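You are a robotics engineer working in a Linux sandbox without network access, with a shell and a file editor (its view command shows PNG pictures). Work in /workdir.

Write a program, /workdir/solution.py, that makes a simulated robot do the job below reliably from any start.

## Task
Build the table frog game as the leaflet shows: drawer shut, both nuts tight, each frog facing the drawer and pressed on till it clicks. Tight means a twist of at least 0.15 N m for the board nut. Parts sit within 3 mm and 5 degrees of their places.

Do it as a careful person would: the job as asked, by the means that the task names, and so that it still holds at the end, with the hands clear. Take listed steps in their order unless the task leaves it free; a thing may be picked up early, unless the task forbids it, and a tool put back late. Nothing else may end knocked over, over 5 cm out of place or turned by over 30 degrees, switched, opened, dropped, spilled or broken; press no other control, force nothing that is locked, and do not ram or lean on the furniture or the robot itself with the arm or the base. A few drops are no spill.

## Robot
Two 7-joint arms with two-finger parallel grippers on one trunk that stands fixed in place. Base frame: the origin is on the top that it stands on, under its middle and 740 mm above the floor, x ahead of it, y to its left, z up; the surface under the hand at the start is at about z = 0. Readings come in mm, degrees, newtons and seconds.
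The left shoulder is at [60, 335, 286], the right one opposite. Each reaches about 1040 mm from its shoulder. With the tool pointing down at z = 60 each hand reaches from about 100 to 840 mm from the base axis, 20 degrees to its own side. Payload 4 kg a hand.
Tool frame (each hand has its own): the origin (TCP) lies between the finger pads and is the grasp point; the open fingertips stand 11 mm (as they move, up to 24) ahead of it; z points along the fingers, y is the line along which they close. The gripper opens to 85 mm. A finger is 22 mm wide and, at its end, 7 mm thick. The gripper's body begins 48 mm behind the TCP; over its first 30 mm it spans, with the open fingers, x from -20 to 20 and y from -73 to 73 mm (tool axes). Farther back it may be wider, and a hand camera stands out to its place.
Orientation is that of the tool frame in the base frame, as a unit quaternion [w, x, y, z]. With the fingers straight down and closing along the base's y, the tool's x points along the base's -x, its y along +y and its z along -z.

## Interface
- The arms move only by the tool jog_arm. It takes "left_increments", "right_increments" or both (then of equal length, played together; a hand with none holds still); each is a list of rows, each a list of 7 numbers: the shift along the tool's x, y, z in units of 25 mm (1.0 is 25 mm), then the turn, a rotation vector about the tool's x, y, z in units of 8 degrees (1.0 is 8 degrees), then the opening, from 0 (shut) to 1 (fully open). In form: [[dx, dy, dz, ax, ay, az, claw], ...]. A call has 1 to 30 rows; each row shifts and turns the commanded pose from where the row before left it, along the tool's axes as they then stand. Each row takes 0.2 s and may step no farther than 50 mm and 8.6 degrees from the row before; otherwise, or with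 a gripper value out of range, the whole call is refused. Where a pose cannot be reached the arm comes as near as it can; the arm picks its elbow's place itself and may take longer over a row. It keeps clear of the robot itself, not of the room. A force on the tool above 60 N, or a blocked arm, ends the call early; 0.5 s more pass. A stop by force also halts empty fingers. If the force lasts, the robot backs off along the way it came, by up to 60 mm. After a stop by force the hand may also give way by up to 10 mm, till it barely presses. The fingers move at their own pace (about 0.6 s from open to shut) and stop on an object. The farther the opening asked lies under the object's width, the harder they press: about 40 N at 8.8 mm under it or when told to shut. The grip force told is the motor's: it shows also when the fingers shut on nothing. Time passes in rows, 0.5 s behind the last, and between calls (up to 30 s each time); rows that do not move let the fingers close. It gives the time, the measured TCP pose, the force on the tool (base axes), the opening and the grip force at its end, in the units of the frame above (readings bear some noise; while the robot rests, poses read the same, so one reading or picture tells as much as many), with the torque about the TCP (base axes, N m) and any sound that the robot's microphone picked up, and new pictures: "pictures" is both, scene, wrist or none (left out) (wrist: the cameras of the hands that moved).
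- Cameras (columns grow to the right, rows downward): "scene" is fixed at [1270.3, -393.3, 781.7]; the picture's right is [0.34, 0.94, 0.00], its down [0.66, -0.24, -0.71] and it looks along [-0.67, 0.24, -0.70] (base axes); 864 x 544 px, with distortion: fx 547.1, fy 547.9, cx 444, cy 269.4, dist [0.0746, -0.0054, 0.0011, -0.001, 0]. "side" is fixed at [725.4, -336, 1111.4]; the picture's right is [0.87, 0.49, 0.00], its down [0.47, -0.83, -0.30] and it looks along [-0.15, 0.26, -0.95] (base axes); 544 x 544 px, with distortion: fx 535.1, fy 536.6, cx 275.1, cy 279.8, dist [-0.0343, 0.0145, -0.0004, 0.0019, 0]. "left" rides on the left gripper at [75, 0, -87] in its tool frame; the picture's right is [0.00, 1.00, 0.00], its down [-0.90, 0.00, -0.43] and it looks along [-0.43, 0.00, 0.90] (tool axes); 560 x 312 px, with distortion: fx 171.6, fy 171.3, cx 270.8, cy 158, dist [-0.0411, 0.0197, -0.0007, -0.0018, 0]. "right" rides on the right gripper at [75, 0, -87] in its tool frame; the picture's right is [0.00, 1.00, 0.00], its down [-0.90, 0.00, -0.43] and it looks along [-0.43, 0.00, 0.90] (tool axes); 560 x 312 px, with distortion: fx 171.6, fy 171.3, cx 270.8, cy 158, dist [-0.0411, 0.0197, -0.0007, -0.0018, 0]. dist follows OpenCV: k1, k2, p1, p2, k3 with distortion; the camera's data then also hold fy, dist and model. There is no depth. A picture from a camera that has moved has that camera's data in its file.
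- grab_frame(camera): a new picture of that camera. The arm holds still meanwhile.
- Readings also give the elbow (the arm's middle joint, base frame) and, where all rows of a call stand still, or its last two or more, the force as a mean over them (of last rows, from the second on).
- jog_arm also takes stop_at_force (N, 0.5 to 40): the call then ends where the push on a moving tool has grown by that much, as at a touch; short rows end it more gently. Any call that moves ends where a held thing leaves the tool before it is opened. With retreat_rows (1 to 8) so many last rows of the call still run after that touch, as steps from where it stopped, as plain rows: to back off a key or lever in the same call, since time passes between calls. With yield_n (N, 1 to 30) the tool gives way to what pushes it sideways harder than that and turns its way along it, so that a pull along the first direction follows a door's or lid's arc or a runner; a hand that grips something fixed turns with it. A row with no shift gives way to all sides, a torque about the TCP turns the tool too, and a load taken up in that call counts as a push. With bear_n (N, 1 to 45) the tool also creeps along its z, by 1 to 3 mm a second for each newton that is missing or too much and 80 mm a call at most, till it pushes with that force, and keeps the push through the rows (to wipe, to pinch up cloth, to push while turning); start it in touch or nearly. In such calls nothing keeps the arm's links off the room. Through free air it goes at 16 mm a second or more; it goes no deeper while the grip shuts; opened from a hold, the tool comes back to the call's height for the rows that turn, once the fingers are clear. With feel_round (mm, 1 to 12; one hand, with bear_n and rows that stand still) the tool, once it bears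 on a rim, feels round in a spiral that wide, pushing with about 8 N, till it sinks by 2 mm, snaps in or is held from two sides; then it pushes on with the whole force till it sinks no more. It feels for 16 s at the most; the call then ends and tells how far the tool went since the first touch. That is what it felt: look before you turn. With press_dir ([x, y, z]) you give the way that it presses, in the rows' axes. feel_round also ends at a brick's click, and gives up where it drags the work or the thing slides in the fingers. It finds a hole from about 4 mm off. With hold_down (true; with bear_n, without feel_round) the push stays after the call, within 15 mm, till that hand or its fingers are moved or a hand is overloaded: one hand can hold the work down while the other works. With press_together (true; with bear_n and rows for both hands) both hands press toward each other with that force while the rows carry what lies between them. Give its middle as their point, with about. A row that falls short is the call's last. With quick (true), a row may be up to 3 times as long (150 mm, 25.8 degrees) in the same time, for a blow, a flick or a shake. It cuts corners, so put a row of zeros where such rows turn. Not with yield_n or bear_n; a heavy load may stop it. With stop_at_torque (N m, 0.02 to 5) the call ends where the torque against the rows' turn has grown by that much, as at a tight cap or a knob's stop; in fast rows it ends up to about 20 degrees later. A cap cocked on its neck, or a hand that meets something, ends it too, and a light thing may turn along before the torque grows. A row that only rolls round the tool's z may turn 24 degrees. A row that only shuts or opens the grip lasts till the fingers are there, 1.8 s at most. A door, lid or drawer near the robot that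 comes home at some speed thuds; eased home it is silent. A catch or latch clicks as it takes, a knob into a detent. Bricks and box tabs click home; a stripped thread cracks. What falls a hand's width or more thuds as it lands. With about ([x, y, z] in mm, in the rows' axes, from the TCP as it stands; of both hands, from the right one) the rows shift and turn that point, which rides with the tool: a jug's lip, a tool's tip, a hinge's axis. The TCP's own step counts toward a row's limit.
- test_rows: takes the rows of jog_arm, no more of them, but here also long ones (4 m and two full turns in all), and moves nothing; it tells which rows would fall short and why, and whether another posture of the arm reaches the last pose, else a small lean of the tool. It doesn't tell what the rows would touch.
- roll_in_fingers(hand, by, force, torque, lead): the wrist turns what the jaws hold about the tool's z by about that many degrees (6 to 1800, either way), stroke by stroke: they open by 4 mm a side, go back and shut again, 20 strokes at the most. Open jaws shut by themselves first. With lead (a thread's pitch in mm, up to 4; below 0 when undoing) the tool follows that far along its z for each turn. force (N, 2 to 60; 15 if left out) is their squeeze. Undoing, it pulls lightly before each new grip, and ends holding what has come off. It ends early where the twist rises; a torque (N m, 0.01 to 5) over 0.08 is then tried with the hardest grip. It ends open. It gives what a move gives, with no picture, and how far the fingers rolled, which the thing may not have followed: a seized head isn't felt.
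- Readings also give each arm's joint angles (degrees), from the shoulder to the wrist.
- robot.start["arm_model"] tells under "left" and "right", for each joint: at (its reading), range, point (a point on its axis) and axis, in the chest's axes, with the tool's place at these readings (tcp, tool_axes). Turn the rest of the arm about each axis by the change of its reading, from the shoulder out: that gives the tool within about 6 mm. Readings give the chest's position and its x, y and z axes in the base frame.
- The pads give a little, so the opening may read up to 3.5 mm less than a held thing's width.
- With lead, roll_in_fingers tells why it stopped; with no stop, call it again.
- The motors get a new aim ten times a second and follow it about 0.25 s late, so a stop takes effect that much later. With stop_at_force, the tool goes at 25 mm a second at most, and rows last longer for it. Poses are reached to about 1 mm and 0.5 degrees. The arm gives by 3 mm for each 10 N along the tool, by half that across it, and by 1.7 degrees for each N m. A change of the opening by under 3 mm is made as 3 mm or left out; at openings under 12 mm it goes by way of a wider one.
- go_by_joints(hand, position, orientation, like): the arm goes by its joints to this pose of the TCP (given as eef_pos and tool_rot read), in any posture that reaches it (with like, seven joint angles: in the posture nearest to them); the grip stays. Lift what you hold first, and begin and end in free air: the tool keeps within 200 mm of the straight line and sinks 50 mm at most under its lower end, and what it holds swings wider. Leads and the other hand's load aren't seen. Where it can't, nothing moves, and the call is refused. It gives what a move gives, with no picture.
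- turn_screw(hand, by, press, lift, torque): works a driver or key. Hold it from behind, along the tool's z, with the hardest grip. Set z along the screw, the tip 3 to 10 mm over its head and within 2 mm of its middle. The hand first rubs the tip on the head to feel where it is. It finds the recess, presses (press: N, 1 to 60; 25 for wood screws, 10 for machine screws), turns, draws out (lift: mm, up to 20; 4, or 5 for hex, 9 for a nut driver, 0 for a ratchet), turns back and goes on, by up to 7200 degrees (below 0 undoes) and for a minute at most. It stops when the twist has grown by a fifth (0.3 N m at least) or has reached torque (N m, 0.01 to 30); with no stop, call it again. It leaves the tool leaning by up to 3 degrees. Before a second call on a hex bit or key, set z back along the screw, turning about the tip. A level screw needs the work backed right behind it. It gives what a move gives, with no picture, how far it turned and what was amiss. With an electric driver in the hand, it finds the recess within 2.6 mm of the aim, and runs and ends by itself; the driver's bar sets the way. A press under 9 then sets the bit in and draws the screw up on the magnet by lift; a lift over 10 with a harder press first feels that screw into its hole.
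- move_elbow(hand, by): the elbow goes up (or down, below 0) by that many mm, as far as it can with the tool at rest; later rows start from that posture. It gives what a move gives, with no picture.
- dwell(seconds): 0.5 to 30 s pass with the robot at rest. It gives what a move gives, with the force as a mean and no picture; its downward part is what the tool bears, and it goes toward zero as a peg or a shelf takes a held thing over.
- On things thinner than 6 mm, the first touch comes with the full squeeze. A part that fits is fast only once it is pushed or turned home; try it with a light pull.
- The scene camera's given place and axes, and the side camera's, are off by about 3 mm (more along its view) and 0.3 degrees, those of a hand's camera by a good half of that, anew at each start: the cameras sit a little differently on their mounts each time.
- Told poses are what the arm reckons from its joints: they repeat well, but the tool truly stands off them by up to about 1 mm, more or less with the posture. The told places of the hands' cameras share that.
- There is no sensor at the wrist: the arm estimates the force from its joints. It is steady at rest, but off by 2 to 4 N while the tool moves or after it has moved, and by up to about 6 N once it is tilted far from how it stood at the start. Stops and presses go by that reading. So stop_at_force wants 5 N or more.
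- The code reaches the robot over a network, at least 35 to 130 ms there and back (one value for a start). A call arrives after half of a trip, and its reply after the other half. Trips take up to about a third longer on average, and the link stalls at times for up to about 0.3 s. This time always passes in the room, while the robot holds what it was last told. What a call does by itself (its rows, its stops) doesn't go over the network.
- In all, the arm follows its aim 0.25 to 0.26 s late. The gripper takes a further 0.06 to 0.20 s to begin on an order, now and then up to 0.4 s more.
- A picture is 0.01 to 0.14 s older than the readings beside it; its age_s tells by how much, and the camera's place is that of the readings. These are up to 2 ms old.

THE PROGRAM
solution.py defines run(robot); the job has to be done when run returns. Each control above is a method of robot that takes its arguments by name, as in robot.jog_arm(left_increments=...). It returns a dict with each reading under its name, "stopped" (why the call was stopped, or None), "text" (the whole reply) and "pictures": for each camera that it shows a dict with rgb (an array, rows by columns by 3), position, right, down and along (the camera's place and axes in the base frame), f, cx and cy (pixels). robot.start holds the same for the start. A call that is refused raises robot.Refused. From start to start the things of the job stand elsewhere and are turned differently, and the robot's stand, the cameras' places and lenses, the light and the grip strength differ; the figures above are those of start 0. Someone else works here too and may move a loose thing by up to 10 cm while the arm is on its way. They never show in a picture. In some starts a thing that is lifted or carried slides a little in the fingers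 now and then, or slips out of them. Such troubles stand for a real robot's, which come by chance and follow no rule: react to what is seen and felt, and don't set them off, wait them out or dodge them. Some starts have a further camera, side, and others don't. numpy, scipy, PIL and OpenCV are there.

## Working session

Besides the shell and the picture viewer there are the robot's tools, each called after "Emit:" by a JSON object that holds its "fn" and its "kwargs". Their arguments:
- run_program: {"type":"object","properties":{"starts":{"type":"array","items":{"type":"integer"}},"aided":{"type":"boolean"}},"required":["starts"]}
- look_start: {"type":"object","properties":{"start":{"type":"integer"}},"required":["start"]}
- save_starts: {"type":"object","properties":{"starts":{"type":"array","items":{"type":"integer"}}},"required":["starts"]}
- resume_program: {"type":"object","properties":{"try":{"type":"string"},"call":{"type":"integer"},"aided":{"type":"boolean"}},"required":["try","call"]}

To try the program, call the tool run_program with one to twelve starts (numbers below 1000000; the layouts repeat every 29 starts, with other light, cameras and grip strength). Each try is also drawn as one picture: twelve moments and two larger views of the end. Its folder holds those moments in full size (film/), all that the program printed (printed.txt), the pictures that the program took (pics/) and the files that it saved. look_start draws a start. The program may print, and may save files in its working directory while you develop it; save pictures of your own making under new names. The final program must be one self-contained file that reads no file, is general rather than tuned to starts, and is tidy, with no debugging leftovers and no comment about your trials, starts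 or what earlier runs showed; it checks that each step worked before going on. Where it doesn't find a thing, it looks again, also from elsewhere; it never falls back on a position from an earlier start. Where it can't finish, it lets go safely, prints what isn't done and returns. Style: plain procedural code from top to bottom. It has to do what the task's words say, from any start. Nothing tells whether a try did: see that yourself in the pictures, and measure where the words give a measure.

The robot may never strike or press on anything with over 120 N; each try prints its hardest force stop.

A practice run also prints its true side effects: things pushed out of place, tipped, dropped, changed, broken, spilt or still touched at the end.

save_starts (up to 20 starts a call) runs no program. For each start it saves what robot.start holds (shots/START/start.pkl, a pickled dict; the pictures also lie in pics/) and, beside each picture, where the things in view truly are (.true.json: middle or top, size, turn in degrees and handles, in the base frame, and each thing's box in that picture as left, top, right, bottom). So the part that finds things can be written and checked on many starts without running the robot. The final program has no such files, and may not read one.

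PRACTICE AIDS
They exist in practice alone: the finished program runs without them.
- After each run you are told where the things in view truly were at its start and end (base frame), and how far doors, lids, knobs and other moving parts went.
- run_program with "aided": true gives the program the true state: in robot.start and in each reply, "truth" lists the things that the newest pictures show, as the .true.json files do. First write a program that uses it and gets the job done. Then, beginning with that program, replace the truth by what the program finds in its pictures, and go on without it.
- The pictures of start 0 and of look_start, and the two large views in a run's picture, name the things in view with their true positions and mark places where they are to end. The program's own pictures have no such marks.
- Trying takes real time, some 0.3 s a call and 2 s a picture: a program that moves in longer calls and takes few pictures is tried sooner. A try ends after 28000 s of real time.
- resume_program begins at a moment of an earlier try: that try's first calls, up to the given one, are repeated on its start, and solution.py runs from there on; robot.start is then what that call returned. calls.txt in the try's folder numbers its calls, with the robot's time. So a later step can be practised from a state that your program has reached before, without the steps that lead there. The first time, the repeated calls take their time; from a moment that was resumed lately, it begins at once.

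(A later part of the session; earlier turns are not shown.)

```bash
cd /workdir && cat dev/e_space.py dev/f_move.py dev/g_see.py
```

```text
# ---------------------------------------------------------------- where things are, and the room between them

POST = [block(0, 0, 0, 0, -50, 25, 52), block(-102, 90, -27, 27, 66, 118), rod((8, 0, 100), (-160, 0, 736), 20),
        block(-2000, -250, -2000, 2000, -100, 300)]  # the robot's post, and the room behind it, where no camera looks
TABLE = block(-2000, 2000, -2000, 2000, -100, 0)
UNSEEN = block(150, 2000, -2000, 2000, -100, 275)  # anything may stand in here until the table has been looked over


def tool(hand):
    w, x, y, z = S["now"][hand + "_tool_rot"]
    T = shift(*(S["bias"][hand] + S["now"][hand + "_eef_pos"]))
    T[:3, :3] = Rotation.from_quat([x, y, z, w]).as_matrix()
    return T


def joints(hand):
    return np.array(S["now"][hand + "_joint angles"], float)


def opening_of(hand):
    return float(np.clip(S["now"][hand + "_gripper_width"], 0, 85))


def other(hand):
    return HANDS[hand == "left"]


def kind_of(name):
    return KINDS[S["things"][name]["kind"]]


def pose_of(name):
    """A thing's or a hand's pose in the base frame. A thing's own pose is kept relative to what bears it."""
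    if name is None:
        return np.eye(4)
    if name in HANDS:
        return tool(name)
    return pose_of(S["things"][name]["on"]) @ S["things"][name]["pose"]


def is_found(name):
    return pose_of(name)[2, 3] > -1000


def put(name, T, on=None):
    S["things"][name].update(on=on, pose=inv(pose_of(on)) @ T)


def rides(name, bearer):
    return name == bearer or (name in S["things"] and rides(S["things"][name]["on"], bearer))


def held_by(hand):
    return next((name for name, thing in S["things"].items() if thing["on"] == hand), None)


def blocks_on(bearer):
    """The solids of a thing and of all that it bears, or of what a hand holds, in the bearer's frame."""
    back = inv(pose_of(bearer))
    return [b for name in S["things"] if rides(name, bearer) for b in placed(back @ pose_of(name), kind_of(name)["blocks"])]


def thing_blocks(*without):
    return [b for name in S["things"] if not any(rides(name, w) for w in without)
            for b in placed(pose_of(name), kind_of(name)["blocks"])]


def column(hand):
    x, y, z = S["arm"][hand]["points"][1]
    return rod((x, y, 0), (x, y, z), 56)


def arm_blocks(hand, q):
    points, _, T = forward(hand, q)
    return [rod(points[0, 1], points[0, 3], 58), rod(points[0, 3], points[0, 5], 52)] + placed(T[0], hand_blocks(85))


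def robot_blocks(hand):
    """What of the robot is in a hand's way: the post and the other arm."""
    return POST + [column(other(hand))] + arm_blocks(other(hand), joints(other(hand)))


def clearance(poses, moving, still, horizon=40.0):
    """For each pose of the moving solids, how far they keep from the still ones at least (up to the horizon)."""
    poses = np.reshape(poses, (-1, 4, 4))
    room = np.full(len(poses), horizon)
    if not (len(moving) and len(still) and len(poses)):
        return room
    (frames, half, radius), (still_frames, still_half, still_radius) = ([*map(np.array, zip(*b))] for b in (moving, still))
    frames = poses[:, None] @ frames
    offset = (frames[:, :, :3, 3] @ still_frames[:, :3, :3].transpose(1, 0, 2).reshape(3, -1)).reshape(len(poses), len(half), -1, 3)
    offset -= (still_frames[:, None, :3, 3] @ still_frames[:, :3, :3])[:, 0]
    outside = np.maximum(np.abs(offset) - still_half, 0)
    span = (np.linalg.norm(half, axis=1) + radius)[:, None] + still_radius + horizon
    i, a, b = np.nonzero(np.einsum("...i,...i", outside, outside) < span ** 2)
    # The gap of two boxes is at least their gap along any axis: try their faces, their edges and the nearest way.
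    R = still_frames[b, :3, :3].transpose(0, 2, 1) @ frames[i, a, :3, :3]
    centre, half, still_half = offset[i, a, b], half[a], still_half[b]
    point = centre
    for _ in range(3):
        local = np.einsum("pi,pij->pj", np.clip(point, -still_half, still_half) - centre, R)
        point = centre + np.einsum("pij,pj->pi", R, np.clip(local, -half, half))
    edges = R.transpose(0, 2, 1)
    axes = unit(np.concatenate([np.broadcast_to(np.eye(3), R.shape), edges, *(np.cross(e, edges) for e in np.eye(3)),
                                (point - np.clip(point, -still_half, still_half))[:, None]], 1))
    gaps = np.abs(axes @ centre[..., None]) - np.abs(axes) @ still_half[..., None] - np.abs(axes @ R) @ half[..., None]
    gaps = np.where(np.abs(axes).sum(2) > 0.9, gaps[..., 0], -1e3)
    np.minimum.at(room, i, gaps.max(1) - radius[a] - still_radius[b])
    return room


def arm_clearance(hand, Q, still):
    """How far the upper arm and the forearm keep from the solids, and the hand from its own upper arm."""
    points, axes, T = forward(hand, Q)
    room = np.full(len(T), np.inf)
    for joint, radius, solids in ((1, 62, still), (3, 58, still + [column(hand)])):
        frames = np.tile(np.eye(4), (len(T), 1, 1))
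        z = unit(points[:, joint + 2] - points[:, joint])
        x = unit(np.cross(axes[:, joint], z))
        frames[:, :3] = np.stack([x, np.cross(z, x), z, points[:, joint]], 2)
        length = np.linalg.norm(points[0, joint + 2] - points[0, joint])
        room = np.minimum(room, clearance(frames, [rod((0, 0, 0), (0, 0, length), radius)], solids))
        if joint == 1:
            own = clearance(inv(frames) @ T, hand_blocks(85)[10:], [rod((0, 0, 0), (0, 0, length), radius)])
            room = np.minimum(room, own)
    return room


def posture_cost(hand, Q):
    """Low for an elbow that stands high, a wrist that isn't turned over and joints far from their limits."""
    elbow = forward(hand, Q)[0][:, 3]
    return (np.maximum(0, 25 - joint_room(hand, Q)) + 0.06 * (700 - elbow[:, 2]) + 0.06 * np.abs(Q[:, [2, 4]]).sum(1)
            + 0.05 * np.maximum(0, np.abs(elbow[:, 1]) - 450) + 0.02 * np.abs(Q - joints(hand)).max(1))


def postures_for(hand, paths, still):
    """For each path (a few tool poses), the best posture at its last pose from which the arm can follow it all.

    Returns the postures and their costs, which are infinite where there is none."""
    paths = np.array(paths)
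    best, cost = np.zeros((len(paths), 7)), np.full(len(paths), np.inf)
    index, Q = postures(hand, paths[:, 0])
    worst = np.zeros(len(index))
    for step in range(paths.shape[1]):
        if len(index):
            Q, arrived = follow(hand, Q, paths[index, step], 5 if step else 0)
            room = arm_clearance(hand, Q, still)
            worst = np.maximum(worst, posture_cost(hand, Q) + 0.5 * np.maximum(0, 25 - room))
            keep = arrived & (joint_room(hand, Q) > 3) & (room > 2)
            index, Q, worst = index[keep], Q[keep], worst[keep]
    for i in np.argsort(-worst):
        best[index[i]], cost[index[i]] = Q[i], worst[i]
    return best, cost


def route(hand, goal):
    """Postures that lead the arm, and what it holds, clear of everything to the goal posture; or None.

    A tree of free ways grows from either end, upward first and then at random, until the two meet."""
    still = thing_blocks(hand) + robot_blocks(hand) + [S["ground"]]
    moving = hand_blocks(opening_of(hand)) + blocks_on(hand)
    roots = np.array([joints(hand), goal])
    ends = forward(hand, roots)[2]
    heavy = held_by(hand) and kind_of(held_by(hand))["cell"] > 5.5
    lowest = ends[:, 2, 2].max() + (0.25 if heavy else 0.6)

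    def room(Q):
        T = forward(hand, Q)[2]
        free = np.minimum(clearance(T, moving, still + [column(hand)]), arm_clearance(hand, Q, still) + 10)
        return np.where((T[:, 2, 2] < lowest) & (joint_room(hand, Q) > 1), free, -100)

    def free_share(a, b):
        for pitch in (8, 1.5):
            Q = np.linspace(a, b, int(np.abs(b - a).max() / pitch) + 2)
            away = np.linalg.norm(forward(hand, Q)[2][:, None, :3, 3] - ends[:, :3, 3], axis=2)
            free = room(Q) > np.minimum((margins + 0.15 * away).min(1), margin)
            if not free.all():
                return (free.argmin() - 1) / (len(Q) - 1)
        return 1

    def nearest(tree, q):
        return sorted(tree, key=lambda path: np.linalg.norm((path[-1] - q) * [1, 1, 0.7, 0.8, 0.4, 0.4, 0.2]))

    margins = np.minimum(room(roots) - 3, 25)
    trees = [[[root]] for root in roots]
    for i in range(900):
        mine, theirs, margin = trees[i % 2], trees[1 - i % 2], max(10, 25 - i / 20)
        q = mine[-1 if i < 8 else RANDOM.integers(len(mine))][-1]
        if i < 8 or RANDOM.random() < 0.5:
            step = np.array([0, 0, 0, 90.0 * (i > 1)]) if i < 8 else RANDOM.normal([0, 0, 0, 50], [90, 90, 40, 70])
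            T = forward(hand, q)[2][0]
            target = follow(hand, q, shift(*step[[0, 1, 3]]) @ T @ turn("z", step[2]), 6)[0][0]
        else:
            target = q + RANDOM.random() * (theirs[RANDOM.integers(len(theirs))][-1] - q) + RANDOM.normal(0, 18, 7)
        path = nearest(mine, target)[0]
        share = free_share(path[-1], target)
        if share < 1:
            target = path[-1] + 0.8 * share * (target - path[-1])
            if share <= 0 or free_share(path[-1], target) < 1:
                continue
        mine.append(path + [target])
        for rest in nearest(theirs, target)[:4 if i < 8 else 1]:
            if free_share(target, rest[-1]) == 1:
                path, way = (mine[-1] + rest[::-1])[::-1 if i % 2 else 1], []
                while len(path) > 1:
                    path = path[next(j for j in range(len(path) - 1, 0, -1) if j == 1 or free_share(path[0], path[j]) == 1):]
                    way.append(path[0])
                S['tries'] = i
                return way
    return None


# ---------------------------------------------------------------- moving

class Trouble(Exception):
    """A step didn't go as it should; it is tried anew."""


class Stuck(Exception):
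    """The job can't go on."""


def call(control, **arguments):
    """Makes a call that moves the robot, keeps its readings and tells why it stopped, if it did."""
    try:
        S["now"] = getattr(S["robot"], control)(**arguments)
    except S["robot"].Refused as refusal:
        return f"refused: {refusal}"
    S["clicks"] += any(word in str(S["now"].get("heard")) for word in ("snap", "click"))
    for hand in HANDS:
        name = held_by(hand)
        if name and (opening_of(hand) < 0.3 * S["things"][name]["grip"]["width"] or f"{hand} hand): the held thing left" in str(S["now"]["stopped"])):
            put(name, pose_of(name))
            S["things"][name]["dropped"] = True
            S["lost"] |= {name} | {n for n in ("cabinet", "holder") if gap(pose_of(n), pose_of(name))[0] < 190}
            raise Trouble(f"the {name} slipped out of the fingers")
    return S["now"]["stopped"]


def play(hand, poses, **limits):
    """Leads the tool through the poses, a row for each."""
    steps = [inv(a) @ b for a, b in zip([tool(hand), *poses], poses)]
    rows = [[*step[:3, 3] / 25, *rotvec(step) / 8, S["claw"][hand] / 85] for step in steps]
    return call("jog_arm", **{hand + "_increments": np.array(rows).tolist()}, **limits)


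def glide(hand, *targets, pace=20.0, **limits):
    """Leads the tool along straight lines through the targets, by at most pace (mm) a row."""
    poses = [tool(hand)]
    for target in targets:
        start = poses[-1]
        far, angle = gap(start, target)
        count = int(max(far / pace, angle / 5)) + 1
        poses += [blend(start, target, (i + 1) / count) for i in range(count)]
    for first in range(1, len(poses), 30):
        stopped = play(hand, poses[first:first + 30], **limits)
        if stopped:
            return stopped
    return None


def set_claw(hand, opening):
    S["claw"][hand] = float(np.clip(opening, 0, 85))
    play(hand, [tool(hand)])


def bear(hand, way, force, rows=2, move=np.eye(4), **limits):
    """Lets the tool creep along a way (base frame) until it pushes with this force, and keep it through a move."""
    poses = [blend(tool(hand), move @ tool(hand), (i + 1) / rows) for i in range(rows)]
    return play(hand, poses, bear_n=force, press_dir=(way @ tool(hand)[:3, :3]).tolist(), **limits)


def swing(hand, goal, depth=0):
    """Goes by the joints, in pieces whose tool path stays near a straight line; tells whether the posture was kept."""
    start = joints(hand)
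    T = forward(hand, np.linspace(start, goal, 13))[2]
    straight = np.linspace(T[0, :3, 3], T[-1, :3, 3], 13)
    bowed = np.linalg.norm(T[:, :3, 3] - straight, axis=1).max() > 140 or T[:, 2, 3].min() < T[[0, -1], 2, 3].min() - 30
    x, y, z, w = Rotation.from_matrix(T[-1, :3, :3]).as_quat()
    stopped = "refused" if bowed and depth < 3 else call(
        "go_by_joints", hand=hand, position=T[-1, :3, 3].tolist(), orientation=[w, x, y, z], like=goal.tolist())
    if stopped and stopped.startswith("refused"):
        if depth < 4:
            return swing(hand, (start + goal) / 2, depth + 1) and swing(hand, goal, depth + 1)
        stopped = glide(hand, *T[4::4], stop_at_force=20)
    if stopped and "held thing left" not in stopped:
        raise Trouble(stopped)
    return not stopped and np.abs(joints(hand) - goal).max() < 6


def back_out(hand):
    """Draws a hand that is hemmed in along the straight line on which it gets clear best."""
    still = thing_blocks(hand) + robot_blocks(hand) + [TABLE]
    moving = hand_blocks(opening_of(hand)) + blocks_on(hand)
    ways = np.concatenate([sign * T[:3, :3].T for T in (tool(hand), pose_of("cabinet")) for sign in SIDES])
    paths = np.array([[shift(*far * way) @ tool(hand) for far in range(0, 131, 10)] for way in ways])
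    rooms = np.array([clearance(path, moving, still) for path in paths])
    gains = rooms + 10 * np.minimum.accumulate(np.minimum(rooms - rooms[:, :1], 0), 1) - np.arange(paths.shape[1])
    if rooms[0, 0] < 20:
        DBG('  back out', rooms[0, 0], np.unravel_index(gains.argmax(), gains.shape), gains.max())
        glide(hand, paths[np.unravel_index(gains.argmax(), gains.shape)], pace=5, stop_at_force=12)


def travel(hand, goal):
    """Brings the arm into the goal posture, clear of everything; where it takes another posture, it plans anew."""
    for _ in range(4):
        points, _, poses = forward(hand, [joints(hand), goal])
        at_pose = np.all(np.less(gap(*poses), (4, 2)))
        if at_pose and np.linalg.norm(points[0] - points[1], axis=1).max() < 40 and np.abs(joints(hand) - goal).max() < 45:
            return
        way = route(hand, goal)
        if way is None:
            DBG('  no way', joints(hand), goal)
            back_out(hand)
        elif not all(swing(hand, posture) for posture in way):
            DBG('  off the way', joints(hand), goal)
    if np.any(np.greater(gap(*forward(hand, [joints(hand), goal])[2]), (4, 2))):
        raise Trouble(f"no free way for the {hand} arm")


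def reach(hand, poses, more=()):
    """The best posture for each of these tool poses and its cost, which is infinite where the hand has no room."""
    still = thing_blocks(*HANDS) + POST + [column(other(hand)), S["ground"], *more]
    room = clearance(poses, hand_blocks(opening_of(hand)) + blocks_on(hand), still + [column(hand)])
    Q, cost = postures_for(hand, np.array(poses)[:, None], still)
    return Q, cost + np.where(room > 20, 0, np.inf)


def go_to(hand, poses, more=()):
    """Goes to the first of the tool poses that has room and can be reached; tells whether there was one."""
    Q, cost = reach(hand, poses, more)
    cost = cost + 3 * np.arange(len(poses))
    if np.isfinite(cost.min()):
        travel(hand, Q[cost.argmin()])
    return np.isfinite(cost.min())


def park(hand):
    """Takes an arm out of the other's way."""
    side = 1 if hand == "left" else -1
    S["watched"] = False
    spot = flat(300, 450 * side, 180 + 30 * side, 430) @ DOWN
    if gap(tool(hand), spot)[0] > 60:
        go_to(hand, [spot, raised(spot, 50), shift(50, 0, 0) @ spot])


# ---------------------------------------------------------------- looking

MOUNT = np.array([[0, -0.9023, -0.4311, 75], [1, 0, 0, 0], [0, -0.4311, 0.9023, -87], [0, 0, 0, 1]])


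def make_view(camera, picture):
    """A picture with its camera's pose and lens, and the parts of the robot that hide things in it."""
    pose = shift(*picture["position"])
    pose[:3, :3] = Rotation.from_matrix(np.column_stack([picture["right"], picture["down"], picture["along"]])).as_matrix()
    view = {"camera": camera, "rgb": picture["rgb"], "soft": cv2.GaussianBlur(np.float32(picture["rgb"]), (0, 0), 0.6),
            "K": np.array([[picture["f"], 0, picture["cx"]], [0, picture.get("fy", picture["f"]), picture["cy"]], [0, 0, 1]]),
            "dist": np.array(picture.get("dist", np.zeros(5)), float), "pose": pose,
            "screens": POST + [column(hand) for hand in HANDS]}
    if camera in HANDS:
        view["tool"] = pose @ inv(MOUNT)
        view["pose"] = pose @ S["mount"][camera]
        view["screens"] += placed(view["tool"], hand_blocks(opening_of(camera))[:11])
        S["bias"][camera] = view["tool"][:3, 3] - S["now"][camera + "_eef_pos"]
    view["screens"] += [b for hand in HANDS if hand != camera for b in arm_blocks(hand, joints(hand))]
    return view


def look(camera):
    return make_view(camera, S["robot"].grab_frame(camera=camera)["pictures"][camera])


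def aimed(point, distance, yaw, lean=0.0):
    """The tool pose, turned by yaw and leaning toward its camera, from which that looks at a point so far off."""
    R = turn("z", yaw) @ DOWN @ turn("y", lean)
    return shift(*point) @ R @ shift(*-distance * MOUNT[:3, 2] - MOUNT[:3, 3])


def begin(robot):
    S.update(robot=robot, now=robot.start, things={}, failures={}, lost=set(), fast=set(), clicks=0, bother=25, watched=False, ground=TABLE, bias={hand: np.zeros(3) for hand in HANDS},
             mount={hand: np.eye(4) for hand in HANDS}, claw={hand: 85.0 for hand in HANDS},
             arm={hand: read_arm(robot.start["arm_model"][hand], np.array(robot.start["chest position"])) for hand in HANDS})


def overview(aside=0):
    """Pictures of the whole table from both hands, turned by aside degrees, and from the fixed cameras."""
    views = []
    for hand, side in zip(HANDS, (1, -1)):
        park(other(hand))
        for x, y, distance, yaw, lean in ((780, 60, 500, -15, 40), (450, 130, 450, 0, 25), (90, 170, 450, 20, 0)):
            if go_to(hand, [aimed((x, y * side, 0), distance + more, 180 + (yaw + aside) * side, lean) for more in (0, 40, 80)]):
                views.append(look(hand))
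    park("right")
    return views + [look(camera) for camera in S["robot"].start["pictures"] if camera not in HANDS]


def views_round(point, count, distance, hand=None):
    """Pictures of a point from several sides, taken by this hand or else by a free one that can get there."""
    rings = ((0, 10, 0), (0, -10, 0), (70, 10, 20), (70, -10, 20), (40, 40, 70), (90, 65, 90))  # farther by, lean, cost
    poses = np.array([aimed(point, distance + more, yaw, lean) for more, lean, _ in rings for yaw in range(0, 360, 30)])
    screens = POST + [b for b in thing_blocks(*HANDS) if b[0][2, 3] > 60]
    blind = np.array([hidden(eye, point + np.array([[0, 0, 10.0]]), screens, 20)[0] for eye in (poses @ MOUNT)[:, :3, 3]])
    cost = 60 * blind + np.repeat([extra for _, _, extra in rings], 12)
    hand = hand or min(HANDS, key=lambda h: np.sort(reach(h, poses)[1] + cost)[:8].clip(0, 250).sum() + 2000 * bool(held_by(h)))
    park(other(hand))
    if not held_by(hand) and S["claw"][hand] < 85 and clearance(tool(hand), hand_blocks(85), thing_blocks())[0] > 3:
        set_claw(hand, 85)
    Q, effort = reach(hand, poses)
    cost, views = cost + effort, []
    while len(views) < count and np.isfinite(cost.min()):
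        i = np.argmin(cost + 0.1 * np.abs(Q - joints(hand)).max(1))
        if route(hand, Q[i]) is not None:
            travel(hand, Q[i])
            views.append(look(hand))
            cost += 120 * np.exp(-np.array([gap(poses[i], T)[1] / 70 for T in poses]) ** 2)
        cost[i] = np.inf
    return views
```

```bash
cd /workdir && cat dev/h_find.py
```

```text
# ---------------------------------------------------------------- finding things by their colours

MIDDLE = np.array([450.0, 0.0, 0.0])  # of what the arms can reach
AWAY = shift(0, 0, -5000)  # the pose of a thing that has not been found


def colours_in(view):
    """Each pixel's colour, judged against the table's grey."""
    if "colours" not in view:
        table = np.mgrid[0:900:12, -350:350:12, 0:1].reshape(3, -1).T.astype(float)
        table = table[in_picture(view, *project(view, table))]
        table = table[~hidden(view["pose"][:3, 3], table, view["screens"] + thing_blocks(), 5)]
        seen = sample(view["soft"], project(view, table)[0]) if len(table) > 50 else view["soft"].reshape(-1, 3)
        plain = (np.ptp(seen, axis=1) < 0.38 * seen.max(1)) & (seen.max(1) > 30)
        grey = np.median(seen[plain], 0) if plain.any() else 128
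        hue, saturation, value = cv2.split(cv2.cvtColor(np.float32(view["soft"] / grey), cv2.COLOR_RGB2HSV))
        by_hue = np.array([RED, BROWN, WOOD, BRASS, UNKNOWN, GREEN, UNKNOWN, BLUE, UNKNOWN, RED])
        colours = by_hue[np.digitize(hue, [9.5, 21.5, 31, 60, 95, 180, 195, 265, 335])]
        plain = saturation < np.where(colours >= GREEN, 0.17, 0.24)
        colours[plain] = np.where(value > 1.3, WHITE, GREY)[plain]
        colours[value < np.where(plain, 0.3, 0.14)] = UNKNOWN
        view["colours"] = colours
    return view["colours"]


def colours_at(view, points, screens, only=np.arange(9) > 0):
    """The colours seen toward these points; unknown where something known stands before them."""
    pixels, depth = project(view, points)
    inside = in_picture(view, pixels, depth)
    colours = np.zeros(len(points), int)
    colours[inside] = colours_in(view)[tuple(np.round(pixels[inside]).astype(int).T[::-1])]
    ask = np.flatnonzero(only[colours])
    colours[ask[hidden(view["pose"][:3, 3], points[ask], view["screens"] + screens, 3)]] = UNKNOWN
    return colours, inside


def level_grid(centre, cell, count):
    """A square of count by count points round the centre, at its height."""
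    steps = (np.arange(count) - count // 2) * cell
    return np.stack(np.meshgrid(steps, steps, [0], indexing="ij"), -1).reshape(-1, 3) + centre


def likely_spots(views, skin, main, cell, centre, radius, screens, count):
    """Where, within the radius round the centre, the pictures agree in showing the skin's main colour amid grey."""
    cell = max(1.5 * cell, radius / 130)
    size = 2 * int(radius / cell) + 1
    grid = level_grid([*centre[:2], np.median(skin[skin[:, 3] == main, 2])], cell, size)
    colours, inside = map(np.array, zip(*(colours_at(view, grid, screens, EVIDENCE[main] > 0.5) for view in views)))
    votes, grey = ((seen.sum(0) / (inside.sum(0) + 0.3 * len(views))).reshape(size, size) ** 2
                   for seen in (EVIDENCE[main][colours] > 0.5, colours == GREY))
    width = skin[:, :2].std(0).mean() / cell
    votes = ndimage.gaussian_filter(votes, width) - ndimage.gaussian_filter(votes, 2.5 * width)
    votes *= 0.02 + ndimage.gaussian_filter(grey, 2.5 * width)
    peaks = np.flatnonzero((votes == ndimage.maximum_filter(votes, int(3 * width) + 2)) & (votes > 1e-4))
    return grid[peaks[np.argsort(-votes.ravel()[peaks])[:count]]]


def best_views(views, spot, cell, screens):
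    """The few views that show the spot largest, most from above and least hidden."""
    near = level_grid(spot, 4 * cell, 5)
    worth = [np.mean(colours_at(view, near, screens)[0] != UNKNOWN) ** 2 * view["K"][0, 0] ** 0.7
             * (view["pose"][2, 3] - spot[2]) / np.sum((view["pose"][:3, 3] - spot) ** 2) for view in views]
    return [views[i] for i in np.argsort(worth)[::-1][:3] if worth[i] >= 0.4 * max(worth)]


def match(view, skin, cell, spot, yaws, screens):
    """How well the view shows the skin, for each turn and each shift on a grid round the spot: 1 at best."""
    size = 64
    eye = view["pose"][:3, 3] - spot
    seen = colours_at(view, level_grid(spot, cell, size), screens)[0].reshape(size, size)
    scale = eye[2] / np.maximum(eye[2] - (skin[:, 2] - spot[2]), 20)
    turned = np.exp(1j * np.radians(yaws))[:, None] * (skin[:, 0] + 1j * skin[:, 1])
    cast = (complex(*eye[:2]) * (1 - scale) + turned * scale) / cell
    rows, columns = (np.clip(np.round(c).astype(int) + size // 2, 0, size - 1) for c in (cast.real, cast.imag))
    drawn = np.zeros((len(yaws), size, size), np.uint8)
    drawn[np.arange(len(yaws))[:, None], rows, columns] = skin[:, 3]
    own = np.unique(drawn)[1:]
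    around = ndimage.maximum_filter(drawn > 0, (1, 5, 5)) & (drawn == 0)
    pairs = [(drawn == c, EVIDENCE[c][seen]) for c in own] + [(around, -0.5 * (seen > GREY) - 0.5 * (EVIDENCE[own].max(0)[seen] > 0.5))]
    total = sum(np.conj(fft.rfft2(np.float32(a))) * fft.rfft2(np.float32(b)) for a, b in pairs)
    return fft.fftshift(fft.irfft2(total), (1, 2))[:, 20:45, 20:45] / (drawn > 0).sum((1, 2))[:, None, None]


def shape_of(name):
    """The model of a thing together with all that it bears."""
    parts = [(inv(pose_of(name)) @ pose_of(n), kind_of(n)) for n in S["things"] if rides(n, name)]
    return {**kind_of(name), "blocks": blocks_on(name), "skin": np.concatenate([moved_skin(T, p["skin"]) for T, p in parts]),
            "outline": np.concatenate([moved_outline(T, p["outline"]) for T, p in parts])}


def on_table(part, T):
    """The nearest pose in which the part rests on the table."""
    rest = max(part["rests"], key=lambda rest: rest[2, :3] @ T[2, :3])
    frame = T @ inv(rest)
    return flat(*frame[:2, 3], yaw_of(frame)) @ rest


def settled(part, T):
    """The pose in which the part rests on the table if T is near one, else T itself."""
    far, angle = gap(T @ shift(*part["middle"]), on_table(part, T) @ shift(*part["middle"]))
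    return on_table(part, T) if far < 4 and angle < (5 if part["cell"] > 3 else 14) else T


def refine(views, part, T, spreads, screens, reaches=(8, 5, 3, 2, 1.5), axes=np.eye(4)):
    """Fits a pose by shifts and turns along these axes; returns it and the share of the outline that is found."""
    middle = shift(*apply(T, part["middle"]) - axes[:3, 3]) @ axes
    rest = inv(middle) @ T
    x, share = fit_outline([(view, part, lambda x: middle @ nudge(x) @ rest, screens) for view in views], spreads, reaches)
    return middle @ nudge(x) @ rest, share


def refine_on_table(views, part, T, screens, reaches=(8, 5, 3, 2, 1.5)):
    T = on_table(part, T)
    rocking = 0.15 if T[2, 2] > 0.9 else 2.5
    return refine(views, part, T, [6, 6, 0.6, rocking, rocking, 6 if part["symmetry"] > 10 else 0.01], screens, reaches)


def best_fit(fit, T, step, enough):
    """Starts a fit from T, then from a step to each side of it, as it may have caught on a neighbouring edge."""
    best = fit(T)
    for aside in np.concatenate([np.diag([step, step, 6]), -np.diag([step, step, 6])]):
        if best[1] < enough:
            best = max(best, fit(T @ flat(*aside)), key=lambda result: result[1])
    return best


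def search(name, views, centre, radius, count):
    """For the likeliest spots round the centre: how well the thing fits there, and in which pose; the best first."""
    part, screens = shape_of(name), thing_blocks(name)
    cell, skin, yaws = part["cell"], part["skin"], np.arange(0, part["symmetry"], 10.0)
    middle = skin[skin[:, 3] == part["colour"], :3].mean(0)
    rests = [shift(*-apply(rest, middle) * [1, 1, 0]) @ rest for rest in part["rests"]]
    results = []
    for spot in likely_spots(views, moved_skin(rests[-1], skin), part["colour"], cell, centre, radius, screens, count) if views else []:
        best, matches, fits = best_views(views, spot, cell, screens), [], []
        for rest in rests:
            lying = moved_skin(rest, skin)
            scores = np.mean([match(view, lying[np.argsort(lying[:, 2])], cell, spot, yaws, screens) for view in best], 0)
            tops = scores.max((1, 2))
            for i in np.flatnonzero((tops >= np.roll(tops, 1)) & (tops >= np.roll(tops, -1))):
                offset = (np.array(np.unravel_index(scores[i].argmax(), scores[i].shape)) - 12) * cell
                matches.append((float(tops[i]), flat(*spot[:2] + offset, yaws[i]) @ rest))
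        matches.sort(key=lambda m: -m[0])
        for score, T in matches[:5]:
            if score > max(0.05, matches[0][0] - 0.2):
                T, share = refine_on_table(best, part, T, screens, (5, 3, 2, 1.5))
                fits.append((0.5 * score + share, T, score))
        for _, T, score in sorted(fits, key=lambda f: -f[0])[:1]:
            T, share = best_fit(lambda T: refine_on_table(best, part, T, screens), T, cell, 0.75 if cell > 3 else 0)
            results.append((0.5 * score + share, T, share))
    return sorted(results, key=lambda f: -f[0])


def novelty(view, name, points):
    """Toward each point: how much the colour seen speaks for a thing, and how far the sight is free (1: to the point).

    A colour that the known thing behind it would show as well counts for nothing."""
    eye, others = view["pose"][:3, 3], [n for n in S["things"] if not rides(n, name)]
    free = np.array([sight(eye, eye + 3 * (points - eye), blocks, 0.5)
                     for blocks in [view["screens"]] + [placed(pose_of(n), kind_of(n)["blocks"]) for n in others]])
    palettes = np.array([np.ones(9)] + [kind_of(n)["palette"] for n in others])
    seen = colours_at(view, points, [], np.zeros(9, bool))[0]
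    explained = (free.min(0) < 1) & (palettes[free.argmin(0), seen] >= 0.4)
    return np.where(kind_of(name)["palette"][seen] == 1, ~explained, -0.7) * (seen != UNKNOWN), 3 * free.min(0)


def cover(sheets, skin, cell, spot, turns, middles):
    """For each pose of the skin about the spot: the worth of all that it covers in the sheets, and that per cell."""
    points = np.float32(skin @ turns.as_matrix().transpose(0, 2, 1) + middles[:, None])
    gain, area = -0.5 * np.sum(points[..., 2] < -1 - spot[2], 1), 1
    for axes, distance, worth, free in sheets:
        local = points @ np.float32(axes)
        depth = 1 + local[..., 2] / distance
        index = np.clip(local[..., :2] / (cell * depth[..., None]) + 32.5, 0, 63).astype(int) @ [64, 1]
        covered = np.zeros((len(points), 64 * 64 + 1), np.float32)
        np.put_along_axis(covered, np.where(depth < free[index] + 0.01, index, -1), 1, 1)
        gain, area = gain + covered[:, :-1] @ worth, area + covered[:, :-1].sum(1)
    return gain, gain / area


def climb(name, views, spot):
    """Poses near the spot that have climbed, by random steps, to cover a thing's colours in all views; the best first."""
    part, sheets = kind_of(name), []
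    skin = RANDOM.permutation(part["skin"][:, :3])[:1200] - part["middle"]
    span = np.linalg.norm(skin, axis=1).max()
    for view in views:
        eye = view["pose"][:3, 3]
        frame = rod(eye, 2 * spot - eye, 0)[0]
        sheets.append((frame[:3, :3], np.linalg.norm(eye - spot), *novelty(view, name, apply(frame, level_grid((0, 0, 0), span / 15, 64)))))
    turns, middles = Rotation.from_quat(RANDOM.normal(size=(600, 4))), RANDOM.normal(0, span / 6, (600, 3))
    gains = np.full(600, -np.inf)
    for step in np.geomspace(0.35, 0.04, 100):
        spin, slide = RANDOM.normal(0, step, (2, len(gains), 3)) * RANDOM.random((2, len(gains), 1))
        tried = Rotation.from_rotvec(spin) * turns, middles + slide * span / 2
        gain = cover(sheets, skin, span / 15, spot, *tried)[0]
        better, gains = (gain > gains)[:, None], np.maximum(gain, gains)
        keep = np.argsort(-gains)[:max(60, int(0.95 * len(gains)))]
        turns = Rotation.from_quat(np.where(better, tried[0].as_quat(), turns.as_quat())[keep])
        middles, gains = np.where(better, tried[1], middles)[keep], gains[keep]
    return [(score, nudge([*middle, *vector]) @ shift(*-part["middle"])) for score, middle, vector
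            in zip(cover(sheets, skin, span / 15, spot, turns, middles)[1], middles + spot, turns.as_rotvec(degrees=True))]


def search_aloft(name, views, centre, radius):
    """Like search, for a thing that may lie at any height and slant, as on top of others."""
    if len(views) < 2:
        return []
    part, screens = shape_of(name), thing_blocks(name)
    span = np.linalg.norm(part["skin"][:, :3] - part["middle"], axis=1).max()
    grids = np.array([level_grid([*centre[:2], z], radius / 32, 64) for z in np.arange(3, 140, radius / 32)])
    votes = np.array([sum(worth * (free > 1) for worth, free in (novelty(view, name, grid) for view in views)) for grid in grids])
    votes = ndimage.gaussian_filter(np.maximum(votes - 1, 0).reshape(-1, 64, 64), 8 * span / radius, mode="constant").ravel()
    spots, results, least = grids.reshape(-1, 3), [], 0.2 * votes.max()

    def fit(score, T):
        T, share = refine(views, part, T, [4, 4, 4, 6, 6, 6], screens, (5, 3, 2, 1.5))
        borne = -4 - 2 * part["cell"] < clearance(T, part["blocks"], screens + [TABLE])[0] < 6
        return (0.5 * score + share + 0.08 * (part["cell"] > 5 and T[2, 2] > 0.9)) * borne, T, share, score

    while votes.max() > least and len(results) < 3:
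        spot, starts = spots[votes.argmax()], []
        votes[np.linalg.norm(spots - spot, axis=1) < 1.5 * span] = 0
        for score, T in climb(name, views, spot):
            if len(starts) < 12 and all(far > span / 8 or angle > 15 for far, angle in (
                    gap(T @ flip, start) for _, start in starts for flip in part["flips"])):
                starts.append((score, T))
        fits = sorted((fit(*start) for start in starts), key=lambda f: -f[0])
        changes = [turn("z", spun) for spun in range(30, 360, 30)] if part["round"] else [
            shift(*part["middle"]) @ turn(axis, 180) @ shift(*-part["middle"]) for axis in "xyz"]
        fits += [fit(score, T @ change) for _, T, _, score in fits[:2] for change in changes]
        for _ in range(16):
            _, T, _, score = max(fits, key=lambda f: f[0])
            fits.append(fit(score, T @ shift(*part["middle"]) @ nudge(RANDOM.normal(0, 2.5, 6)) @ shift(*-part["middle"])))
        merit, T, share, _ = max(fits, key=lambda f: f[0])
        results.append((merit, max((T @ flip for flip in part["flips"]), key=lambda T: T[2, 2]), share))
    return sorted(results, key=lambda f: -f[0])


def facing(views, name, T):
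    """The backboard has the same shape in four poses: takes the one that its paint shows, if it shows another."""
    part, screens = kind_of(name), thing_blocks(name)

    def shown(T):
        scores = [0]
        for view in views:
            side = unit(apply(inv(T), view["pose"][:3, 3]) - part["middle"])[1]
            face = part["skin"][part["skin"][:, 1] * np.sign(side) > 3]
            seen = colours_at(view, apply(T, face[:, :3]), screens)[0]
            scores.append(EVIDENCE[face[:, 3].astype(int), seen].mean() * (abs(side) > 0.3))
        return sum(scores)

    return max((T @ flip for flip in part["flips"]), key=lambda U: shown(U) + 0.1 * np.allclose(U, T)) if name == "backboard" else T


def find_in(views, name, centre, radius):
    """Looks for a thing in these pictures and, once the hands may go low, makes sure of it from close by."""
    part = kind_of(name)
    put(name, AWAY)
    for merit, T, share in search(name, views, centre, radius, 6)[:4]:
        DBG('  far', name, '%.2f %.2f' % (merit, share), P(T))
        if S["ground"] is TABLE:
            middle, distance = apply(T, part["middle"]), 180 + 10 * part["cell"]
            close = [view for view in views if np.linalg.norm(apply(view["pose"], (0, 0, distance)) - middle) < 80]
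            if len(close) < 2:
                put(name, T)
                close = views_round(middle, 2, distance)
                views += close
                put(name, AWAY)
            merit, T, share = (search(name, close, middle, 110, 3) + [(0, T, 0)])[0]
            DBG('  near', name, '%.2f %.2f' % (merit, share), P(T))
        if merit > (0.82 if S["ground"] is TABLE else 0.58):
            put(name, facing(views, name, T))
            return True
    return False


def find_near(name, centre):
    """Looks closely for a thing round this spot, on the table and on top of other things."""
    def best(views, centre, radius):
        found = [(merit + 0.08, T, share) for merit, T, share in search(name, views, centre, radius, 3)]
        found = sorted(found + search_aloft(name, views, centre, radius), key=lambda f: -f[0])
        DBG('  best', name, [('%.2f %.2f' % (m, s), P(T)) for m, T, s in found[:3]], ERR(name, found[0][1]) if found else '')
        return found

    part = kind_of(name)
    put(name, AWAY)
    wide = views_round(np.array([*centre[:2], 40]), 3, 290)
    for merit, T, _ in best(wide, centre, 170)[:2]:
        if merit > 0.55:
            middle = apply(T, part["middle"])
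            put(name, T)
            close = views_round(middle, 3, 160 + 14 * part["cell"])
            put(name, AWAY)
            for merit, T, _ in best(close, middle, 50 + 12 * part["cell"])[:1]:
                if merit > 0.92:
                    put(name, facing(wide + close, name, T))
                    return True
    return False


def find_leaflet(views):
    """Puts the leaflet where its print is seen best, and tells whether its outline lies there too."""
    part, size = KINDS["leaflet"], 128
    cell, skin = part["cell"], part["skin"]
    seen = {z: np.array([colours_at(view, level_grid(MIDDLE + z * UP, cell, size), [])[0] for view in views]) for z in set(skin[:, 2])}
    layers = [(EVIDENCE[int(c)][seen[z]].sum(0) / (np.sum(seen[z] > 0, 0) + 1.5)).reshape(size, size) for z, c in skin[:, 2:]]
    yaws = np.arange(0, 360, 4)
    steps = [np.round(apply(turn("z", yaw), skin[:, :3])[:, :2] / cell).astype(int) for yaw in yaws]
    scores = np.array([sum(np.roll(layer, -step, (0, 1)) for layer, step in zip(layers, row)) for row in steps])
    i, *place = np.unravel_index(scores.argmax(), scores.shape)
    T, share = refine_on_table(views, part, flat(*MIDDLE[:2] + (np.array(place) - size // 2) * cell, yaws[i]), [], (12, 8, 5, 3, 2))
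    DBG('  leaflet %.1f %.2f' % (scores.max(), share), P(T))
    put("leaflet", T)
    return share > 0.3


def find(name, views):
    """Looks for a thing all over the table: in these pictures first, then in new ones from elsewhere."""
    for aside in (0, 50, -50, 100):
        if aside or not views:
            views[:] = overview(aside)
        if find_leaflet(views) if name == "leaflet" else find_in(views, name, MIDDLE, 750):
            return
    raise Stuck(f"the {name} isn't to be seen")


def find_again(name):
    """Looks for a thing that isn't where it was: round its last place, on the things that could bear it, then everywhere."""
    last = apply(pose_of(name), kind_of(name)["middle"])
    spots = ([last] if is_found(name) else []) + [pose_of(bearer)[:3, 3] for bearer in ("cabinet", "holder") if bearer != name]
    if not find_near(name, spots[0]):
        if not find_in(overview(), name, MIDDLE, 750) and not any(find_near(name, spot) for spot in spots):
            find(name, [])


def calibrate(hand):
    """Finds how a hand's camera sits on its mount, from pictures of the cabinet from four sides."""
    def fit(T):
        shots = [(view, KINDS["cabinet"], lambda x, eye=view["pose"]: eye @ nudge(x[:6]) @ inv(eye) @ T @ flat(*x[6:]),
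                  thing_blocks("cabinet")) for view in views]
        x, share = fit_outline(shots, [2, 2, 3, 0.25, 0.25, 0.25, 8, 8, 3], (10, 6, 4, 3, 2, 1.5))
        return (inv(nudge(x[:6])), T @ flat(*x[6:])), share

    for _ in range(3):
        views = views_round(apply(pose_of("cabinet"), (0, 0, 50)), 4, 230, hand)
        (mount, T), share = best_fit(fit, pose_of("cabinet"), 8, 0.8)
        DBG('  mount', hand, D(mount), P(T), '%.2f' % share)
        if share > 0.65:
            S["mount"][hand] = mount
            put("cabinet", T)
            return
        for _, T, _ in search("cabinet", views[-1:], pose_of("cabinet")[:3, 3], 200, 1):
            put("cabinet", T)
    raise Trouble("the cabinet isn't to be seen clearly")


def known_table():
    """The outline round all things and the arms' feet: the table is sure to reach that far."""
    points = [apply(pose_of(name), kind_of(name)["skin"][:, :3]) for name in S["things"]]
    points += [ring(*column(hand)[0][:3, 3], 50)[:, :3] for hand in HANDS]
    return cv2.convexHull(np.float32(np.concatenate(points)[:, :2]))


def survey():
    """Finds every thing on the table, and how the cameras sit on the hands."""
    for name in ("leaflet", "cabinet", "holder", "drawer", "board", "wheel", "big frog", "small frog 1", "small frog 2", "nut 1", "nut 2"):
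        S["things"][name] = {"kind": name.rstrip(" 12"), "on": None, "pose": AWAY}
    names = list(S["things"])
    for name, y in (("divider 1", -50), ("divider 2", 0), ("backboard", 50)):
        S["things"][name] = {"kind": name.rstrip(" 12"), "on": "holder", "pose": shift(0, y, 10)}
    for hand in HANDS:
        glide(hand, raised(tool(hand), max(0, 340 - tool(hand)[2, 3])), pace=40)
    S["ground"], views = UNSEEN, []
    for name in names[:5]:
        find(name, views)
    S["ground"] = TABLE
    for hand in HANDS[::-1]:
        calibrate(hand)
    for name in names[5:]:
        find(name, views)
    S["table"] = known_table()
    return True
```

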